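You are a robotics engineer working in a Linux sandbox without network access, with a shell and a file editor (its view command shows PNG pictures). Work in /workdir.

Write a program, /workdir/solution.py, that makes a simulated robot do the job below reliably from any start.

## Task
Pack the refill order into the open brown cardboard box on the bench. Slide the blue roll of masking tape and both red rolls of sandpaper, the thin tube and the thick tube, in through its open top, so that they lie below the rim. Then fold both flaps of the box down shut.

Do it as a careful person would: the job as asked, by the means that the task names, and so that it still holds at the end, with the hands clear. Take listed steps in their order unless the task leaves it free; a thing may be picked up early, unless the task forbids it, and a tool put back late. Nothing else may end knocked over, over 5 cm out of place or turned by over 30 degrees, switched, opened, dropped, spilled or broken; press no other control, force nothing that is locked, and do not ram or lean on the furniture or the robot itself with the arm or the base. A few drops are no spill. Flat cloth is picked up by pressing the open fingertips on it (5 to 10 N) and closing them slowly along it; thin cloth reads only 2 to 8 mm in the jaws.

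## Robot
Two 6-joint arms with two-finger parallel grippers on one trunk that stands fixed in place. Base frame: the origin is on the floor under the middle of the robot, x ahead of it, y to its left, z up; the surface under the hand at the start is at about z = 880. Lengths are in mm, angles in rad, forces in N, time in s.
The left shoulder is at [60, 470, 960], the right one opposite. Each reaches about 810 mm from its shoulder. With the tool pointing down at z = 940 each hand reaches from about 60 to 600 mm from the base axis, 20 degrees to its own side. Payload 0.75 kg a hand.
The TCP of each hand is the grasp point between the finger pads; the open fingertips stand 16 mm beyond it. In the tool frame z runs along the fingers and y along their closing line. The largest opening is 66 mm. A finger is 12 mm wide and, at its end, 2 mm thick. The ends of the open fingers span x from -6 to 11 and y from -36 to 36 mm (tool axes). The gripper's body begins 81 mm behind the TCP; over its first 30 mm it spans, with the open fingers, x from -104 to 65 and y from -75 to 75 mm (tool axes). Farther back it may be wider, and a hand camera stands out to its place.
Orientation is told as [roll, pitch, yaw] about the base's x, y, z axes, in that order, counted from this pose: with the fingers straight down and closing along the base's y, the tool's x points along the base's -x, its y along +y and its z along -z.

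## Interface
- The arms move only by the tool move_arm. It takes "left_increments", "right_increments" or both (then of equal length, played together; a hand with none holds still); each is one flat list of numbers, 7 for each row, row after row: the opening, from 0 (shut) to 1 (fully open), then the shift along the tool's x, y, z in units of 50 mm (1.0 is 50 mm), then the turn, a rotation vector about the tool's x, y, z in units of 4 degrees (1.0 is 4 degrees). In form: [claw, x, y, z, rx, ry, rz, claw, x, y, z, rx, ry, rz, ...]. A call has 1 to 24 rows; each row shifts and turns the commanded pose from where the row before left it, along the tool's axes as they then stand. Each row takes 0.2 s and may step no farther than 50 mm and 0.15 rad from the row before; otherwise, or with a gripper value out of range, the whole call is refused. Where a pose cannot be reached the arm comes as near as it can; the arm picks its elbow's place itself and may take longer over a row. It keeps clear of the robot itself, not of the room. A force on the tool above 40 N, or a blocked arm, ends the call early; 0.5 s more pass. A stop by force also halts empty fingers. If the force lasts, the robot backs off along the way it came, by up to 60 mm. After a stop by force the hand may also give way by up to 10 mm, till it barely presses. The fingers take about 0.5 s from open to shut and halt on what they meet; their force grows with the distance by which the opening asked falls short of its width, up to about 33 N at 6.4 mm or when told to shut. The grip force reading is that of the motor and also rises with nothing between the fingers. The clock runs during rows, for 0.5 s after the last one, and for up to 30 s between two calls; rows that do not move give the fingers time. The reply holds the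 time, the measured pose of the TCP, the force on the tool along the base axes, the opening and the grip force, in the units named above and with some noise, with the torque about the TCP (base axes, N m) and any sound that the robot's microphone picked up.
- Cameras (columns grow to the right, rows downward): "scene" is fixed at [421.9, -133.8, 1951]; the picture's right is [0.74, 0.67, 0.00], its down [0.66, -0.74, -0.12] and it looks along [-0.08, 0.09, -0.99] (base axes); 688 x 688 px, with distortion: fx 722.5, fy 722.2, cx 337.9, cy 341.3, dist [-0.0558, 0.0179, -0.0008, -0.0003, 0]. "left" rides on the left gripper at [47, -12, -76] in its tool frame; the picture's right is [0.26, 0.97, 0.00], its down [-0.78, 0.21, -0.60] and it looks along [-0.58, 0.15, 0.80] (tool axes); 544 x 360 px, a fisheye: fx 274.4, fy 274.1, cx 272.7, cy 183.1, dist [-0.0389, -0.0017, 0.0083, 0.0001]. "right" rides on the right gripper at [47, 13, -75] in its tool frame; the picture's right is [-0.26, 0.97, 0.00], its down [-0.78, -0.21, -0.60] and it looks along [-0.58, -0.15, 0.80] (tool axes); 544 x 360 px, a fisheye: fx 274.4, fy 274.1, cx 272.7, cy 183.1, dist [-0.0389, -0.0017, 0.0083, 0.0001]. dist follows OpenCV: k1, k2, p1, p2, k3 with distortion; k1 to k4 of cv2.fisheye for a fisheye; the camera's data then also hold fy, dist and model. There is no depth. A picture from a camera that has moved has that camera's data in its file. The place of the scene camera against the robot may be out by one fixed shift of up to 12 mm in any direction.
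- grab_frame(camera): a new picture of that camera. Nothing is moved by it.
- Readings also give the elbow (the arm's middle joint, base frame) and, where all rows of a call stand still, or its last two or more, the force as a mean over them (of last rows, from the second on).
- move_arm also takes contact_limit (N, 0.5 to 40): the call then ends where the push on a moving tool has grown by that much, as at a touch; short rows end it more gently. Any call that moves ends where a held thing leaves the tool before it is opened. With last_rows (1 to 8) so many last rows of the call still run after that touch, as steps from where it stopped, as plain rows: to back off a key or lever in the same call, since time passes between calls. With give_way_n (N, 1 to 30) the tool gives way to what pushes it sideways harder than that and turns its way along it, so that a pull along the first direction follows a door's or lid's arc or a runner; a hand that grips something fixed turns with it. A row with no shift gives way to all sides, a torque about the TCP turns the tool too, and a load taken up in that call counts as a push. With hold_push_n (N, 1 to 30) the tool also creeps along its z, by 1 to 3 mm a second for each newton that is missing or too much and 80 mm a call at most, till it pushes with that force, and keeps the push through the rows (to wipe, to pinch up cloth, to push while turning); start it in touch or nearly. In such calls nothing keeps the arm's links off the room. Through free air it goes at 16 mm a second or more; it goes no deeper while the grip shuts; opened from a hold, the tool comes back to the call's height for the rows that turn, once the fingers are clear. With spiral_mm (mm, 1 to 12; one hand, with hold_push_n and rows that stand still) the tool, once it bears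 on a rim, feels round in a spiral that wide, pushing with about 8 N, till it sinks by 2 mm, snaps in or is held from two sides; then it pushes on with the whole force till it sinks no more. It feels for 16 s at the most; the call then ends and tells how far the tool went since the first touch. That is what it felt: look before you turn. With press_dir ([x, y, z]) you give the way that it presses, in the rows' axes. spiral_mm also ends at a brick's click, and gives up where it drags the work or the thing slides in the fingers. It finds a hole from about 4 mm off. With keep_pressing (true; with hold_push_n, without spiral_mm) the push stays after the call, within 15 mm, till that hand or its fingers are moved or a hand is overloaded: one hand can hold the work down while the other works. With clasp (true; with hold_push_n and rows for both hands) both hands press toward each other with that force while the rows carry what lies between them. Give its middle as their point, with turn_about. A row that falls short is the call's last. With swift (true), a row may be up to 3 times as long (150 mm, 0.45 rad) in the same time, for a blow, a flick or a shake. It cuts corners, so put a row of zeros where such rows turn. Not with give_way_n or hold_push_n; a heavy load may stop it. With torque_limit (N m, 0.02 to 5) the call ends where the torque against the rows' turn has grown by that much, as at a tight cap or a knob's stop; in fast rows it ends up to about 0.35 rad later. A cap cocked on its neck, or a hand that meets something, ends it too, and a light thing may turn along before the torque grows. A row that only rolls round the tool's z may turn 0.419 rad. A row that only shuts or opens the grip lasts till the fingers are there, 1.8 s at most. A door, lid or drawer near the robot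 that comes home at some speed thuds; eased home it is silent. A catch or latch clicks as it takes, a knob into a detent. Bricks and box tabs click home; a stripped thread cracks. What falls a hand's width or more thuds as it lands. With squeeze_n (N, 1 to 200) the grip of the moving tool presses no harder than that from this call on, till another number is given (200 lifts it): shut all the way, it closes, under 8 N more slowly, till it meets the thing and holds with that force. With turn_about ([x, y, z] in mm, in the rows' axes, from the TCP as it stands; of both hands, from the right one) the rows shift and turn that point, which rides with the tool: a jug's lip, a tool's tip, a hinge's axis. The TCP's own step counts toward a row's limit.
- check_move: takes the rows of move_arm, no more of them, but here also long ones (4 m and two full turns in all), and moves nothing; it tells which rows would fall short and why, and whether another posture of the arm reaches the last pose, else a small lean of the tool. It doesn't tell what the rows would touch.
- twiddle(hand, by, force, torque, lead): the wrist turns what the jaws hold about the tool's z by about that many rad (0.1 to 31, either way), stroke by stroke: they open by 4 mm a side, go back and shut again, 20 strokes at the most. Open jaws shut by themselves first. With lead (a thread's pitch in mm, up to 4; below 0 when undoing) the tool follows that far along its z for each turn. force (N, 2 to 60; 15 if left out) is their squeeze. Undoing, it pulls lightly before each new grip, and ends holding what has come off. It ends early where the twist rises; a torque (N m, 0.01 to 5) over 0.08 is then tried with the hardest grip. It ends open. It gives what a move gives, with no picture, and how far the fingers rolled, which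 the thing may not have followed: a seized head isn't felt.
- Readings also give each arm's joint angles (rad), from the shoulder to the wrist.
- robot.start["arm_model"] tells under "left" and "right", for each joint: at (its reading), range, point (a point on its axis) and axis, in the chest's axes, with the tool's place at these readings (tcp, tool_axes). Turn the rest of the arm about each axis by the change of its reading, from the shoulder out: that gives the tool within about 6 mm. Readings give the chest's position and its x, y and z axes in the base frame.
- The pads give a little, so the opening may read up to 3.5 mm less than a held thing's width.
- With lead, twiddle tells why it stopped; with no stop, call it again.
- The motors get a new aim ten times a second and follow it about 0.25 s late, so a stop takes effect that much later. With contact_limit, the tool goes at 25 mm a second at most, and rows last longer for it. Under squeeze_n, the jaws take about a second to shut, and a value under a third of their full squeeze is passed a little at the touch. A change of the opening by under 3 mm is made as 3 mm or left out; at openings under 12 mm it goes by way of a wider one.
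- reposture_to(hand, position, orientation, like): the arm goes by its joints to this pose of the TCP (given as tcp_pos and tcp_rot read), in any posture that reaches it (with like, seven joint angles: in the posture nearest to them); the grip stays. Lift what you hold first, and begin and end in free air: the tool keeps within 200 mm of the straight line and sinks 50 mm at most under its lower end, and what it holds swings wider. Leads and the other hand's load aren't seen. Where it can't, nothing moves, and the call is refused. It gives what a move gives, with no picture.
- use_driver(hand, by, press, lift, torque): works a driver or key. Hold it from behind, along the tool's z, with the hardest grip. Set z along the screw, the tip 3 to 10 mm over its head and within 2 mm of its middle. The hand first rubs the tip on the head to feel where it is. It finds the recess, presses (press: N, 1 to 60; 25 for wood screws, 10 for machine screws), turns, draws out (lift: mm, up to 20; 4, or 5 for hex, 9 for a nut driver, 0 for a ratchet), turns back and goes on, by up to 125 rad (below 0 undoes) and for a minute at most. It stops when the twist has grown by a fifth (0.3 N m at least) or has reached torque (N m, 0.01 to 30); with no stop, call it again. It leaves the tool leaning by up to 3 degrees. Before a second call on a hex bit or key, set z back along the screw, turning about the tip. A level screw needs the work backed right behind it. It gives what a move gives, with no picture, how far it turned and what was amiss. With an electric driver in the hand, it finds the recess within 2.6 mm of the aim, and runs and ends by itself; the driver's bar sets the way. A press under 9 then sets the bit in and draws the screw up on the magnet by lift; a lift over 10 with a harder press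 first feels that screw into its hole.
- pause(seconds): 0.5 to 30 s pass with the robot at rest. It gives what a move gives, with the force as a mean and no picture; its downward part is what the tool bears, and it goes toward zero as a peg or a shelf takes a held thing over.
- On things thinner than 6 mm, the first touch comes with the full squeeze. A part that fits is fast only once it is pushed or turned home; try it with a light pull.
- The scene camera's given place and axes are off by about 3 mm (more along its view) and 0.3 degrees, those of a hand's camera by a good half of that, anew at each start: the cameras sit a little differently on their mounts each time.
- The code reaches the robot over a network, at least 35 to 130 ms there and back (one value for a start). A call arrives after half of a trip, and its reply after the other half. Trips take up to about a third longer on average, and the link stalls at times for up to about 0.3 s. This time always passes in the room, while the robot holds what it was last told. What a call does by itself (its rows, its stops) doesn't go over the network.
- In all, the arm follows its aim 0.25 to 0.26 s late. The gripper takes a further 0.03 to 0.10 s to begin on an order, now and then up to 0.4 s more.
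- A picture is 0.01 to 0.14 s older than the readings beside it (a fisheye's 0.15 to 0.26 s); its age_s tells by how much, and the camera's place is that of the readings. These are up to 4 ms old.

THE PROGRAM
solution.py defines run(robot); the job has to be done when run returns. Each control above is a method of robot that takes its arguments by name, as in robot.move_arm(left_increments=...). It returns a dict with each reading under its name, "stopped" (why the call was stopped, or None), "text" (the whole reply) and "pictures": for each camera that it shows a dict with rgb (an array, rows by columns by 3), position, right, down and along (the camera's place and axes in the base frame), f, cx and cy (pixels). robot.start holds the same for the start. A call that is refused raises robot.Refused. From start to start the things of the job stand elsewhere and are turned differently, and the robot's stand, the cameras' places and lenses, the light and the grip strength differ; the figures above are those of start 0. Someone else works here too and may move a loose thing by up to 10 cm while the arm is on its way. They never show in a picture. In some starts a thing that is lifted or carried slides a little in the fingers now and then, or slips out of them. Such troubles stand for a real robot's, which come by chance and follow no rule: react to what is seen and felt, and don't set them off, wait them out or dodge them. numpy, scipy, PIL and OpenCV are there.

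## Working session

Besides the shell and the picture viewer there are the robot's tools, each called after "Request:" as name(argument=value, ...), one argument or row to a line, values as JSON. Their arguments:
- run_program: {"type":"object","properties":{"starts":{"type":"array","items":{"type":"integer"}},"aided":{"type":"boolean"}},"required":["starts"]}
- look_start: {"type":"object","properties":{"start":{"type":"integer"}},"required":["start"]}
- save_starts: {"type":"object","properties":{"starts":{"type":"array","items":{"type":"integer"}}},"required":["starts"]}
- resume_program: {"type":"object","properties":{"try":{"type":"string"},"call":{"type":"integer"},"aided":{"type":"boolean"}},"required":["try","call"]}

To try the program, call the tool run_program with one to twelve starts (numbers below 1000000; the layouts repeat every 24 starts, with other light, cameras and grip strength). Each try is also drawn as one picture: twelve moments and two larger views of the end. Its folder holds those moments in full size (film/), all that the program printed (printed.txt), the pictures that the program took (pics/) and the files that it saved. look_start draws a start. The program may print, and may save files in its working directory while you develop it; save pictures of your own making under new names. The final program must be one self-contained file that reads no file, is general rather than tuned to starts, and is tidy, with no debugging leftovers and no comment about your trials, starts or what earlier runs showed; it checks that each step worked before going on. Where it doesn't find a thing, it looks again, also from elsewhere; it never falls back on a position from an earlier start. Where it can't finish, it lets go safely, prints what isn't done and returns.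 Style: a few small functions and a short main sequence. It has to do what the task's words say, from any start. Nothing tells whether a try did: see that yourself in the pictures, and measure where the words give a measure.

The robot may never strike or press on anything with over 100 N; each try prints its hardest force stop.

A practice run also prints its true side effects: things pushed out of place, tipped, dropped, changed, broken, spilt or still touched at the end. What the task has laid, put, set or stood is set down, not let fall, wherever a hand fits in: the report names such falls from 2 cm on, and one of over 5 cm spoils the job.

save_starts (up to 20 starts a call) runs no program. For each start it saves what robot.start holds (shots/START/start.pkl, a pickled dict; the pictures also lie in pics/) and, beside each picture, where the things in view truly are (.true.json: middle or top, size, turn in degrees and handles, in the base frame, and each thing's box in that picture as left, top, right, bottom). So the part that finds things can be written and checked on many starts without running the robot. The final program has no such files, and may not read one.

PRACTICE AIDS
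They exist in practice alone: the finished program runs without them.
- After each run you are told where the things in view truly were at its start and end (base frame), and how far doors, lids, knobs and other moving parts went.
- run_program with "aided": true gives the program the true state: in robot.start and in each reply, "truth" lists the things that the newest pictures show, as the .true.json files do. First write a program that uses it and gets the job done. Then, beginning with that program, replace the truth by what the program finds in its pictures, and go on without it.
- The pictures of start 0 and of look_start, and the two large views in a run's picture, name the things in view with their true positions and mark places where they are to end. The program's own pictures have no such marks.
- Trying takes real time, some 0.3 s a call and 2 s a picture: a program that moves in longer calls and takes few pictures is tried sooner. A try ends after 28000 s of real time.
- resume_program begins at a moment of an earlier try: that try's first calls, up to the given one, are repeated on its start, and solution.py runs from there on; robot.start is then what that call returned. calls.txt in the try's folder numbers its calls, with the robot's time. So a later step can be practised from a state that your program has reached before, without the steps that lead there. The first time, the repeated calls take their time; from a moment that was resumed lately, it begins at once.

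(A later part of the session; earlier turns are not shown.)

View /workdir/dev/z.png

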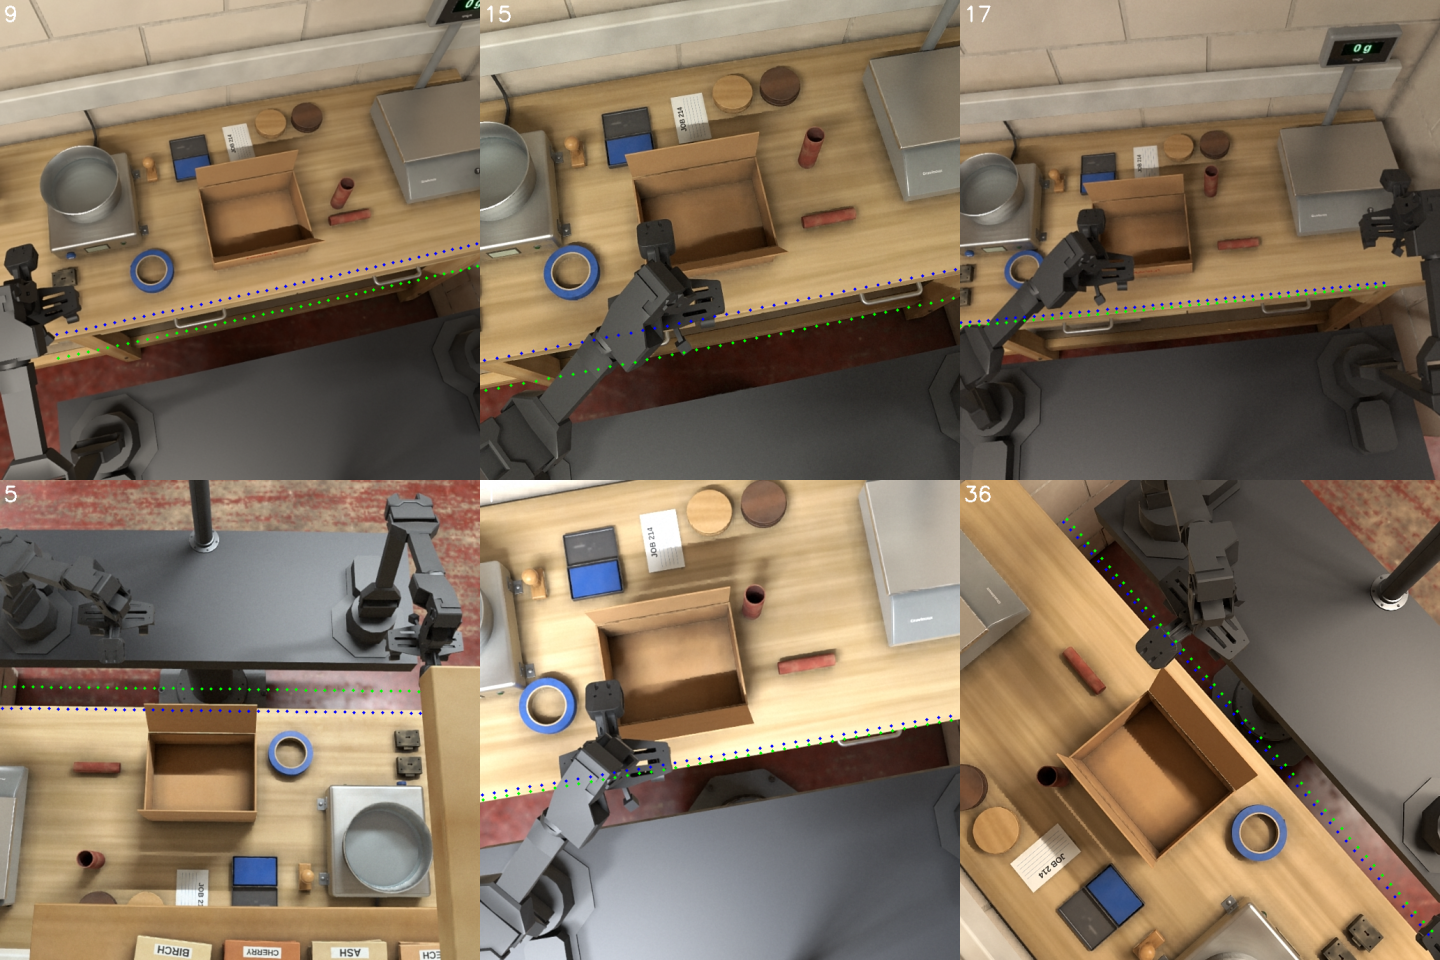

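```bash
cd /workdir && ls && ls dev src && wc -l src/*.py && cat src/1_geometry.py src/2_vision.py
```

```text
dev
pics
runs
shots
solution.py
src
start0
dev:
base.py
cam.py
debug.py
e1.py
e2.py
e3.py
e4.py
fit.py
inhand.py
kin.py
lg.sh
m0.png
m1.png
m2.png
m3.png
mk.sh
mont.py
mv.py
o1.txt
sub.py
sum.py
t1.py
t10.py
t11.py
t12.py
t13.py
t14.py
t15.py
t16.py
t17.py
t18.py
t19.py
t2.py
t20.py
t21.py
t22.py
t23.py
t24.py
t25.py
t26.py
t27.py
t28.py
t29.py
t3.py
t4.py
t5.py
t6.py
t7.py
t8.py
t9.py
truth.py
z.png
z1.png

src:
1_geometry.py
2_vision.py
3_arm.py
4_plan.py
5_job.py
  228 src/1_geometry.py
  361 src/2_vision.py
  218 src/3_arm.py
  222 src/4_plan.py
  228 src/5_job.py
 1257 total
"""Pack the tape roll and both sanding sleeves into the cardboard box, then fold its flaps shut.

The scene camera finds the box, the things and the clutter. Each arm measures its own joint errors
by looking at the box. Grasps, set-downs and paths are searched for against a model of the hand,
and the hand camera checks each of them from close by. Lengths are in mm, angles in rad, and
poses are 4 x 4 matrices in the base frame.
"""
from collections import Counter
from dataclasses import dataclass, replace
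from functools import cached_property
from itertools import combinations, product

import cv2
import numpy as np
from scipy import ndimage
from scipy.spatial import KDTree
from scipy.spatial.transform import Rotation

BENCH = 880.0
HALF_X, HALF_Y, RIM, WALL, FLAP = 100.0, 130.0, 100.0, 3.5, 100.0
FRONT, BACK = 0, 1
X, Y, Z = 0, 1, 2
RNG = np.random.default_rng(0)


class Setback(Exception):
    """A step did not work out; the robot has to look again before it goes on."""


# ------------------------------------------------------------------ geometry

def turn(axis, angle):
    angle = np.asarray(angle, float)
    i, j = (axis + 1) % 3, (axis + 2) % 3
    pose = np.tile(np.eye(4), angle.shape + (1, 1))
    pose[..., i, i] = pose[..., j, j] = np.cos(angle)
    pose[..., j, i], pose[..., i, j] = np.sin(angle), -np.sin(angle)
    return pose


def shift(x=0.0, y=0.0, z=0.0):
    offset = np.stack(np.broadcast_arrays(x, y, z), -1)
    pose = np.tile(np.eye(4), offset.shape[:-1] + (1, 1))
    pose[..., :3, 3] = offset
    return pose


def nudge(step):
    """The pose of a shift and a rotation vector, six numbers."""
    pose = shift(step[..., 0], step[..., 1], step[..., 2])
    pose[..., :3, :3] = Rotation.from_rotvec(step[..., 3:]).as_matrix()
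    return pose


def step_between(start, end):
    """The shift and rotation vector from one pose to another, in the axes of the first."""
    change = inverse(start) @ end
    return np.concatenate([origin(change), Rotation.from_matrix(change[..., :3, :3]).as_rotvec()], -1)


def inverse(pose):
    return np.linalg.inv(pose)


def origin(pose):
    return pose[..., :3, 3]


def carry(pose, points):
    return points @ np.swapaxes(pose[..., :3, :3], -1, -2) + origin(pose)[..., None, :]


def length(vectors):
    return np.sqrt(np.einsum('...i,...i', vectors, vectors))


def is_lying(pose):
    return abs(pose[Z, Z]) < 0.7


def block_distance(*beyond):
    """Signed distance from a block, given how far a point lies beyond it along each axis."""
    outside = np.sqrt(sum(np.maximum(b, 0) ** 2 for b in beyond))
    return outside + np.minimum(np.maximum.reduce(beyond), 0)


def search(score, samples, rounds, elite):
    """The best of the samples, evolved toward the highest score(samples, progress)."""
    jitter, count = samples.std(0), 12 * elite
    for progress in np.linspace(0, 1, rounds):
        best = samples[np.argsort(-score(samples, progress))[:elite]]
        drift = best[RNG.integers(elite, size=count)] - best[RNG.integers(elite, size=count)]
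        noise = RNG.normal(size=drift.shape) * jitter * 0.25 * 0.04 ** progress
        samples = np.vstack([best, np.repeat(best, 12, 0) + drift * RNG.uniform(0, 0.7, (count, 1)) + noise])
    return best[0]


def minimise(cost, mean, spread, bounds, rounds=45, count=80):
    """The least cost near the mean and its parameters, by drawing from an adapting normal distribution."""
    covariance, least, best = np.diag(np.square(spread)), np.inf, mean
    weights = np.log((count // 4 + 0.5) / np.arange(1, count // 4 + 1))
    weights /= weights.sum()
    for _ in range(rounds):
        samples = np.clip(np.vstack([best, RNG.multivariate_normal(mean, covariance, count)]), *bounds)
        costs = cost(samples)
        order = np.argsort(costs)[:len(weights)]
        least, best, steps = costs[order[0]], samples[order[0]], samples[order] - mean
        mean = mean + weights @ steps
        covariance = 0.75 * covariance + 0.25 * steps.T * weights @ steps + 0.1 * np.outer(*[weights @ steps] * 2)
    return least, best


# ------------------------------------------------------------------ the box and the things

def hinge(flap, angle):
    """A flap's axes in the box's: x runs from the hinge to the free edge, z out of its outer face."""
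    return turn(Z, np.pi * flap) @ shift(-HALF_X - 1, 0, RIM + 2) @ turn(Y, -angle)


@dataclass(frozen=True)
class Box:
    """Its pose lies in the middle of its bottom, x toward the back flap; shut flaps are at angle 0."""
    pose: np.ndarray
    flaps: tuple

    def hinge(self, flap):
        return hinge(flap, self.flaps[flap])

    def panels(self):
        """The walls and flaps as (pose in the box's axes, half sizes)."""
        inset = WALL / 2
        walls = [(shift(s * (HALF_X - inset), 0, RIM / 2), (inset, HALF_Y, RIM / 2)) for s in (-1, 1)]
        walls += [(shift(0, s * (HALF_Y - inset), RIM / 2), (HALF_X, inset, RIM / 2)) for s in (-1, 1)]
        return walls + [(self.hinge(f) @ shift(FLAP / 2), (FLAP / 2, HALF_Y, 1.0)) for f in (FRONT, BACK)]

    def hides(self, points, eye):
        hidden = np.zeros(points.shape[:-1], bool)
        for pose, half in self.panels():
            local = inverse(self.pose @ pose)
            start = carry(local, points)
            way = carry(local, eye[None]) - start + 1e-9
            middle, reach = -start / way, np.abs((np.array(half) - 0.3) / way)
            enter, leave = (middle - reach).max(-1), (middle + reach).min(-1)
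            hidden |= (enter < leave) & (enter > 0) & (enter < 1)
        return hidden

    def wall_distance(self, points):
        x, y, z = np.moveaxis(carry(inverse(self.pose), points), -1, 0)
        ring = block_distance(np.abs(x) - HALF_X + WALL / 2, np.abs(y) - HALF_Y + WALL / 2)
        return block_distance(np.abs(ring) - WALL / 2, z - RIM)

    def flap_distance(self, flap, points):
        x, y, z = np.moveaxis(carry(inverse(self.pose @ self.hinge(flap)), points), -1, 0)
        return block_distance(np.abs(x - FLAP / 2) - FLAP / 2, np.abs(y) - HALF_Y, np.abs(z) - 1.5)

    def distance(self, points):
        return np.minimum.reduce([self.wall_distance(points)] + [self.flap_distance(f, points) for f in (FRONT, BACK)])

    def body_edges(self):
        edges = []
        for inset in (0.0, WALL):
            corners = np.array([[1, 1], [1, -1], [-1, -1], [-1, 1]]) * [HALF_X - inset, HALF_Y - inset]
            for a, b in zip(corners, np.roll(corners, 1, 0)):
                edges += [([*a, inset], [*b, inset]), ([*a, RIM], [*b, RIM]), ([*a, inset], [*a, RIM])]
        return carry(self.pose, np.array(edges))

    def flap_edges(self, flap):
        corners = np.array([[3, -1, 0], [FLAP, -1, 0], [FLAP, 1, 0], [3, 1, 0]]) * [1, HALF_Y, 1]
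        return carry(self.pose @ self.hinge(flap), np.stack([corners[:-1], corners[1:]], 1))

    def edges(self):
        return np.concatenate([self.body_edges(), self.flap_edges(FRONT), self.flap_edges(BACK)])

    def with_flap(self, flap, angle):
        return replace(self, flaps=tuple(angle if f == flap else self.flaps[f] for f in (FRONT, BACK)))


@dataclass(frozen=True)
class Thing:
    """A round thing; its pose lies in its middle, z along its axis. The jaws close on its width."""
    name: str
    colour: str
    radius: float
    height: float
    width: float
    opening: float
    squeeze: float

    @property
    def is_ring(self):
        return self.width < self.radius

    def fills(self, gap):
        """Whether shut jaws with this gap hold it; the pads and a card tube give a little."""
        return -11 < gap - self.width < 6

    def distance(self, pose, points):
        x, y, z = np.moveaxis(carry(inverse(pose), points), -1, 0)
        out = np.hypot(x, y) - self.radius
        if self.is_ring:
            out = np.abs(out + self.width / 2) - self.width / 2
        return block_distance(out, np.abs(z) - self.height / 2)

    def extent(self, pose, direction):
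        """How far it reaches from its middle along a unit direction."""
        along = np.abs(pose[..., :3, Z] @ direction)
        return along * self.height / 2 + np.sqrt(np.maximum(1 - along ** 2, 0)) * self.radius

    def resting(self, x, y, yaw, lying, floor=BENCH):
        level = floor + (self.radius if lying else self.height / 2)
        return shift(x, y, level) @ turn(Z, yaw) @ turn(Y, np.pi / 2 * lying)

    def balls(self):
        """Spheres (x, y, z, radius) that fill it."""
        if self.is_ring:
            around, size = np.linspace(0, 2 * np.pi, 16, endpoint=False), self.height / 2
            return np.array([[(self.radius - size) * np.cos(a), (self.radius - size) * np.sin(a), 0, size]
                             for a in around])
        end = self.height / 2 - self.radius / 2
        return np.array([[0, 0, z, self.radius] for z in np.linspace(-end, end, 7)])


TAPE = Thing('the roll of masking tape', 'blue', 56.0, 25.0, 18.0, 50.0, 32.0)
THIN = Thing('the thin sandpaper tube', 'red', 13.0, 115.0, 26.0, 56.0, 14.0)
THICK = Thing('the thick sandpaper tube', 'red', 20.0, 115.0, 40.0, 66.0, 14.0)
THINGS = (TAPE, THIN, THICK)


# ------------------------------------------------------------------ pictures

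DIRECTIONS = 18
FAIR_SHARE = 0.33


class View:
    """A picture, its camera's pose and the colour maps that the fits work on."""

    def __init__(self, picture, correction=np.eye(4)):
        self.picture = picture
        axes = np.array([picture['right'], picture['down'], picture['along']]).T
        self.pose = shift(*picture['position'])
        self.pose[:3, :3] = Rotation.from_matrix(axes).as_matrix()
        self.pose = correction @ self.pose
        smooth = cv2.GaussianBlur(picture['rgb'].astype(np.float32), (0, 0), 1.0)
        self.logs = np.log(smooth + 10)
        red, green, blue = np.moveaxis(self.logs, -1, 0)
        self.yellow = green - blue
        self.maps = {'red': np.clip((red - green - 0.8 * self.yellow - 0.03) / 0.3, 0, 1),
                     'blue': np.clip((blue - red + 0.25) / 0.7, 0, 1)}
        self.warm = cv2.GaussianBlur(red - blue, (0, 0), 1.0)
        self.robot = (np.abs(self.warm) < 0.22) & (smooth.max(-1) < 105)

    @property
    def eye(self):
        return origin(self.pose)

    def pixels(self, points):
        x, y, z = np.moveaxis(carry(inverse(self.pose), points), -1, 0)
        k = self.picture['dist']
        if self.picture['model'] == 'fisheye':
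            off = np.hypot(x, y) + 1e-9
            angle = np.arctan2(off, z)
            scale = angle * np.polyval([k[3], k[2], k[1], k[0], 1], angle ** 2) / off
            u, v = x * scale, y * scale
        else:
            x, y = x / z, y / z
            off = x * x + y * y
            scale = np.polyval([k[4], k[1], k[0], 1], off)
            u = x * scale + 2 * k[2] * x * y + k[3] * (off + 2 * x * x)
            v = y * scale + 2 * k[3] * x * y + k[2] * (off + 2 * y * y)
        return np.stack([self.picture['f'] * u + self.picture['cx'], self.picture['fy'] * v + self.picture['cy']], -1)

    def blank(self, thing, pose):
        """Leave the thing's silhouette, with a margin, out of all further fits."""
        wider = replace(thing, radius=thing.radius + 4, height=thing.height + 8)
        corners = np.round(self.pixels(outline(wider, pose[None], self.eye))).astype(np.int32)
        mask = cv2.fillPoly(np.zeros(self.robot.shape, np.uint8), corners, 1) > 0
        self.robot |= mask
        self.maps[thing.colour][mask] = 0

    @cached_property
    def clear(self):
        solid = cv2.morphologyEx(self.robot.astype(np.float32), cv2.MORPH_OPEN, np.ones((5, 5)))
        return 1 - cv2.dilate(solid, np.ones((7, 7)))

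    def less_wood(self, values):
        """A map less its usual value on the bench's wood."""
        bench = self.pixels(np.mgrid[330:800:6, -450:450:6, BENCH:BENCH + 1].reshape(3, -1).T)
        return values - np.median(sample(values, bench)[sample(self.warm, bench) > 0.35])

    @cached_property
    def cardboard(self):
        """From 1 where the colour is a little redder than the bench's wood to -1 where it is not."""
        red, green, _ = np.moveaxis(self.logs, -1, 0)
        hue = self.less_wood(cv2.GaussianBlur(red - 0.95 * green - 0.45 * self.yellow, (0, 0), 1.0))
        telling = self.clear * (hue < 0.17) * (self.maps['blue'] < 0.5)
        return np.clip((hue - 0.027) / 0.015, -1, 1) * telling

    @cached_property
    def edge_distances(self):
        """For each of some directions, how far every pixel is from a sharp edge that runs that way."""
        red, green, _ = np.moveaxis(self.logs, -1, 0)
        hue = cv2.GaussianBlur(red - green - 0.8 * self.yellow, (0, 0), 1.0)
        layers = np.dstack([self.logs, 5 * hue * np.clip(green - 3.8, 0, 1)])
        gx, gy = cv2.Sobel(layers, -1, 1, 0) / 8, cv2.Sobel(layers, -1, 0, 1) / 8
        tensor = cv2.GaussianBlur(np.dstack([(gx * gx - gy * gy).mean(-1), (2 * gx * gy).mean(-1)]), (0, 0), 0.6)
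        strength, angle = np.sqrt(length(tensor)), np.arctan2(tensor[..., 1], tensor[..., 0]) / 2
        shading = (gx * cv2.GaussianBlur(gx, (0, 0), 4.0) + gy * cv2.GaussianBlur(gy, (0, 0), 4.0)).mean(-1)
        grid = np.moveaxis(np.indices(angle.shape)[::-1], 0, -1)
        normal = np.dstack([np.cos(angle), np.sin(angle)])
        crest = np.maximum(sample(strength, grid + normal), sample(strength, grid - normal))
        edge = (strength >= crest) & (strength ** 2 - np.abs(shading) > 0.011 * strength) & (self.clear > 0)
        maps = []
        for direction in np.arange(DIRECTIONS) * np.pi / DIRECTIONS:
            chosen = (edge & (np.abs(np.cos(angle - direction)) > 0.975)).astype(np.uint8)
            _, labels, stats, _ = cv2.connectedComponentsWithStats(chosen)
            chosen[stats[labels, cv2.CC_STAT_AREA] < 7] = 0
            maps.append(np.pad(cv2.distanceTransform(1 - chosen, cv2.DIST_L2, 5), 1, constant_values=99))
        return np.minimum(maps, 99)

    def edge_distance(self, pixels, normals):
        maps = self.edge_distances
        direction = np.round(np.arctan2(normals[..., 1], normals[..., 0]) / np.pi * DIRECTIONS) % DIRECTIONS
        u, v = np.clip(pixels[..., 0] + 1, 0, maps.shape[2] - 1), np.clip(pixels[..., 1] + 1, 0, maps.shape[1] - 1)
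        return sample(maps.reshape(-1, maps.shape[2]), np.stack([u, v + direction * maps.shape[1]], -1))


def sample(image, pixels):
    """The image's values at pixels of any shape; zero outside it."""
    flat = pixels.reshape(-1, 2).astype(np.float32)
    grid = np.pad(flat, ((0, -len(flat) % 1000), (0, 0))).reshape(-1, 1000, 2)
    values = cv2.remap(image, grid, None, cv2.INTER_LINEAR)
    return values.reshape((-1,) + image.shape[2:])[:len(flat)].reshape(pixels.shape[:-1] + image.shape[2:])


def across(vectors):
    return np.stack([-vectors[..., 1], vectors[..., 0]], -1) / (length(vectors)[..., None] + 1e-9)


# ------------------------------------------------------------------ finding the box

def edge_points(edges, spacing=8.0):
    """Points along the edges, and for each the step to the next."""
    spans = edges[:, 1] - edges[:, 0]
    counts = np.ceil(length(spans) / spacing).astype(int)
    steps = np.repeat(spans / counts[:, None], counts, 0)
    places = np.concatenate([np.arange(count) + 0.5 for count in counts])
    return np.repeat(edges[:, 0], counts, 0) + places[:, None] * steps, steps


def seen_edge_points(view, box, edges):
    """The edge points that the box does not hide, with their normals and weights in the picture."""
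    points, steps = edge_points(edges)
    seen = ~box.hides(points + 4 * (view.eye - points) / length(view.eye - points)[:, None], view.eye)
    points, steps = points[seen], steps[seen]
    along = view.pixels(points + steps / 2) - view.pixels(points - steps / 2)
    return points, across(along), np.minimum(length(along) / 8, 1.5)


def closeness(distance, tolerance):
    return 1 / (1 + (distance / tolerance) ** 2)


def fit_box(view, box, edges, motion, covariance):
    """The parameters for which motion(parameters) lays the box's edges on those of the picture.

    Also returns the information that the picture holds on them and the share of edges matched.
    """
    points, normals, weights = seen_edge_points(view, box, edges)
    prior, size = inverse(covariance), len(covariance)

    def pixels(parameters):
        return view.pixels(carry(motion(parameters), points))

    def score(parameters, progress):
        near = closeness(view.edge_distance(pixels(parameters), normals), 6 * 0.25 ** progress)
        return near @ weights - 0.4 * np.sum(parameters @ prior * parameters, 1)

    best = search(score, RNG.multivariate_normal(np.zeros(size), covariance, 3000), rounds=10, elite=30)
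    for _ in range(8):
        now = pixels(best)
        slopes = np.sum((pixels(best + 1e-3 * np.eye(size)) - now) * normals, -1).T / 1e-3
        behind, here, ahead = (view.edge_distance(now + side * normals, normals) for side in (-1, 0, 1))
        miss = np.maximum(here, 1) * (behind - ahead) / 2
        trust = weights * closeness(here, 1.5) ** 2 / 4
        information = slopes.T * trust @ slopes
        best = best + np.linalg.solve(information + prior, slopes.T @ (trust * miss) - prior @ best)
    in_view = weights * sample(view.clear, now)
    return best, information, in_view @ closeness(here, 2.0) / (in_view.sum() + 10)


def flap_support(view, box, flap, taken):
    """How well the flap's outline lies on edges other than those taken, with none across its face."""
    lines = np.array([[[x, -HALF_Y + 10, 0], [x, HALF_Y - 10, 0]] for x in np.linspace(10, FLAP - 8, 12)])
    points, normals, weights = seen_edge_points(view, box, box.flap_edges(flap))
    pixels = view.pixels(points)
    weights = weights * sample(view.clear, pixels) * (taken.query(pixels)[0] > 4)
    support = weights @ (closeness(view.edge_distance(pixels, normals), 1.5) - 0.3)
    points, normals, weights = seen_edge_points(view, box, carry(box.pose @ box.hinge(flap), lines))
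    face = view.pixels(points)
    weights = weights * (taken.query(face)[0] > 5) * (KDTree(pixels).query(face)[0] > 6)
    return support - 0.3 * weights @ (view.edge_distance(face, normals) < 1.5)


def fit_flaps(views, box):
    """The box with the flap angles that suit these views, of which the first is the scene camera's."""
    for flap in (FRONT, BACK):
        others = edge_points(np.concatenate([box.body_edges()[1::3], box.flap_edges(1 - flap)[1:2]]), 2.0)[0]
        taken = [KDTree(view.pixels(others)) for view in views]
        tried = [box] + [box.with_flap(flap, angle) for angle in np.radians(np.arange(0, 171, 2.5))]
        support = cover(views[0], box.pose + np.zeros((len(tried), 1, 1)), np.array([b.flaps for b in tried])) / 20
        support[0] += 2 * len(views)
        support += [sum(flap_support(view, b, flap, tree) for view, tree in zip(views, taken)) for b in tried]
        box = tried[np.argmax(support)]
    return box


def slid(box, change):
    return box.pose @ shift(change[..., 0], change[..., 1]) @ turn(Z, change[..., 2])


def settle_box(view, box, edges, spread=(6.0, 6.0, 0.04)):
    """The box slid along the bench to where the picture shows it, and the share of edges matched."""
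    change, _, share = fit_box(view, box, edges, lambda c: slid(box, c) @ inverse(box.pose), np.diag(spread) ** 2)
    return replace(box, pose=slid(box, change)), share


def cover(view, poses, flaps):
    """For many poses and flap angles, the area of cardboard in the box's silhouette less that of others."""
    corners = np.array([[1, 1, 0], [1, -1, 0], [-1, -1, 0], [-1, 1, 0]]) * [HALF_X, HALF_Y, 0]
    flap = corners * [FLAP / HALF_X / 2, 1, 0] + [FLAP / 2, 0, 0]
    parts = [carry(poses, np.vstack([corners, corners + [0, 0, RIM]]))]
    parts += [carry(poses @ hinge(f, flaps[:, f]), flap) for f in (FRONT, BACK)]
    parts = [np.round(view.pixels(part) * 8).astype(np.int32) for part in parts]
    areas = []
    for outlines in zip(*parts):
        low, high = np.clip(np.percentile(np.vstack(outlines), [0, 100], 0) // 8 + [[0], [2]], 0, None).astype(int)
        window = view.cardboard[low[1]:high[1], low[0]:high[0]]
        mask = np.zeros(window.shape, np.uint8)
        for points in outlines:
            cv2.fillConvexPoly(mask, cv2.convexHull(points - np.int32(8 * low)), 1, shift=3)
        areas.append(np.sum(window * mask))
    return np.array(areas)


def rim_candidates(view, count=6):
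    """Poses on the bench at which the picture shows a rectangle like the rim round cardboard."""
    points, steps = edge_points(Box(np.eye(4), (0.0, 0.0)).body_edges()[1:12:3], 20.0)
    spots = np.mgrid[330:780:5, -350:350:5, BENCH:BENCH + 1].reshape(3, -1).T
    filled = sample(cv2.blur(view.cardboard, (81, 81)), view.pixels(spots + [0, 0, RIM]))
    spots = spots[np.argsort(-filled)[:1000]]
    poses = (shift(*spots.T)[:, None] @ turn(Z, np.radians(np.arange(-90, 90, 3)))).reshape(-1, 4, 4)
    pixels = view.pixels(carry(poses, points))
    normals = across(view.pixels(carry(poses, points + steps)) - pixels)
    inside = sample(view.cardboard, view.pixels(carry(poses, points * [0.93, 0.93, 1])))
    support = np.mean(closeness(view.edge_distance(pixels, normals), 3.0) + inside / 2, 1)
    chosen = []
    for pose in poses[np.argsort(-support)[:500]]:
        if len(chosen) < count and all(length(origin(pose) - origin(other)) > 8 for other in chosen):
            chosen.append(pose)
    return chosen


def find_box(view):
    """The box that fits the scene picture best, and the share of its edges matched."""
    fits = []
    for pose in rim_candidates(view):
        box = Box(pose, (np.pi / 2, np.pi / 2))
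        box, _ = settle_box(view, box, box.body_edges()[1::3], (2.0, 2.0, 0.02))
        box = fit_flaps([view], box)
        box, share = settle_box(view, box, box.edges(), (2.0, 2.0, 0.02))
        fits.append((cover(view, box.pose[None], np.array([box.flaps]))[0] / 20 + 300 * share, box, share))
    _, box, share = max(fits, key=lambda fit: fit[0])
    return fit_flaps([view], box), share


def track_box(view, box):
    """The box about where it was, unless the scene picture shows it clearly better elsewhere."""
    box, share = settle_box(view, box, box.edges(), (2.0, 2.0, 0.01))
    for spread in ((12.0, 12.0, 0.06), (45.0, 45.0, 0.12)):
        other, other_share = settle_box(view, box, box.edges(), spread)
        if other_share > share + 0.05:
            return track_box(view, other)
    return box, share


# ------------------------------------------------------------------ finding the things

def outline(thing, poses, eye, count=24):
    """Points round the silhouettes of the thing at many poses, as seen from the eye."""
    x, y, z = np.moveaxis(carry(inverse(poses), eye[None]), -1, 0)
    toward, tangent = np.arctan2(y, x), np.arccos(np.minimum(thing.radius / (np.hypot(x, y) + 1e-9), 1))
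    part = np.arange(count) / count
    angles, levels = [], []
    for end in (1, -1):
        sweep = np.where(end * z > thing.height / 2, 2 * (tangent - np.pi), 2 * tangent)
        angles += [toward + end * (sweep * part - tangent), toward + end * tangent + 0 * part]
        levels += [end + 0 * part, end * (1 - 2 * part)]
    angles, levels = np.concatenate(angles, -1), np.concatenate(levels) * thing.height / 2
    ring = thing.radius * np.cos(angles), thing.radius * np.sin(angles), levels + 0 * angles
    return carry(poses, np.stack(ring, -1))


def outline_match(view, box, thing, poses, reach):
    """For each pose, the shares of its outline that part the thing's colour from others, and in view."""
    points = outline(thing, poses, view.eye)
    corners, middles = view.pixels(points[:, ::2]), view.pixels(points[:, 1::2])
    sides = np.roll(corners, -1, 1) - corners
    inward = across(sides)
    inward *= np.sign(np.sum(inward * (middles.mean(1, keepdims=True) - middles), (1, 2)))[:, None, None]
    weights = length(sides) / length(sides).sum(1, keepdims=True) * ~box.hides(points[:, 1::2], view.eye)
    colour = view.maps[thing.colour]
    in_view = np.maximum(colour > 0.5, ~view.robot).astype(np.float32)
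    layers = np.dstack([colour, in_view])
    matched = visible = 0
    for pixels in (reach, 2 * reach):
        inner, outer = sample(layers, middles + pixels * inward), sample(layers, middles - pixels * inward)
        known = weights * inner[..., 1] * outer[..., 1] / 2
        matched, visible = matched + np.sum(known * (inner - outer)[..., 0], 1), visible + known.sum(1)
    return matched, visible


def refit_thing(view, box, thing, pose, frame, spread):
    """The thing's pose in a close view, within some spreads along and about a frame's axes; None if not there."""
    def posed(steps):
        return frame @ nudge(steps * spread) @ inverse(frame) @ pose

    def score(steps, progress):
        matched, visible = outline_match(view, box, thing, posed(steps), 14 * 0.09 ** progress)
        return matched / (visible + 0.15) - 0.03 * np.log1p(np.sum(steps ** 2, 1) / 7)

    rough = search(score, RNG.standard_t(3, (4000, 6)), rounds=14, elite=30)
    _, best = minimise(lambda steps: -score(steps, 0.85), rough, np.full(6, 0.3), (-6, 6), 25, 60)
    matched, visible = outline_match(view, box, thing, posed(best[None]), 2.0)
    return posed(best) if matched[0] > max(0.45 * visible[0], 0.12) else None


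def spot_thing(view, box, thing, lying):
    """The best fit of the thing at rest on the bench or in the box, and the share of its outline matched."""
    def score(places, progress):
        matched, visible = outline_match(view, box, thing, thing.resting(*places.T, lying), 3 * 0.4 ** progress)
        return matched - 0.25 * visible

    grid = np.mgrid[270:850:4, -750:750:4].reshape(2, -1).T
    spots = grid[sample(view.maps[thing.colour], view.pixels(origin(thing.resting(*grid.T, 0.0, lying)))) > 0.8]
    if len(spots) < 5:
        return None, 0
    spread = thing.radius if thing.is_ring else 5.0
    places = np.column_stack([RNG.choice(spots, 4000) + RNG.uniform(-spread, spread, (4000, 2)), RNG.uniform(0, np.pi, 4000)])
    pose = thing.resting(*search(score, places, rounds=12, elite=20), lying)
    return pose, outline_match(view, box, thing, pose[None], 2.0)[0][0]


def find_things(views, box, things, least):
    """The poses of the things of which a view shows at least this share; the plainest is taken first."""
    fits = [(*spot_thing(view, box, thing, lying), thing) for thing, view, lying in product(things, views, (False, True))]
    pose, matched, thing = max(fits, key=lambda fit: fit[1], default=(None, 0, None))
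    if matched < least:
        return {}
    for view in views:
        view.blank(thing, pose)
    return {thing: pose} | find_things(views, box, [other for other in things if other is not thing], least)


class Clutter:
    """Whatever is grey in the scene picture, taken to be as high as its outline and its size allow."""
    CORNER, CELL, COUNTS, TALLEST = np.array([330.0, -800.0, BENCH]), 8.0, (72, 200, 32), 165.0

    def __init__(self, view, robot_balls):
        grey = np.uint8((view.less_wood(view.yellow) < -0.14) & (view.maps['red'] < 0.5) & (view.maps['blue'] < 0.7))
        for *centre, radius in robot_balls:
            size = (radius + 20) * view.picture['f'] / length(centre - view.eye)
            cv2.circle(grey, view.pixels(np.array([centre]))[0].astype(int).tolist(), int(size), 0, -1)
        grey = cv2.morphologyEx(cv2.medianBlur(grey, 5), cv2.MORPH_OPEN, np.ones((7, 7)))
        cells = self.CORNER + self.CELL * np.moveaxis(np.indices(self.COUNTS), 0, -1)
        solid = sample(grey, np.clip(view.pixels(cells), 0, len(grey) - 1)) > 0
        solid = np.logical_and.accumulate(solid, axis=Z)
        girth = ndimage.maximum_filter(ndimage.distance_transform_edt(np.pad(solid[..., 0], 1))[1:-1, 1:-1], 21)
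        solid &= cells[..., Z] - BENCH < np.minimum(2 * self.CELL * girth, self.TALLEST)[..., None]
        solid[..., 0] |= ~solid.any()
        self.distances = self.CELL * (ndimage.distance_transform_edt(~solid) - ndimage.distance_transform_edt(solid))

    def distance(self, points):
        place = (points - self.CORNER) / self.CELL
        inside = np.clip(place, 0, np.array(self.COUNTS) - 1)
        nearest = np.moveaxis(np.round(inside).astype(int), -1, 0)
        return self.distances[tuple(nearest)] + self.CELL * length(place - inside)
```

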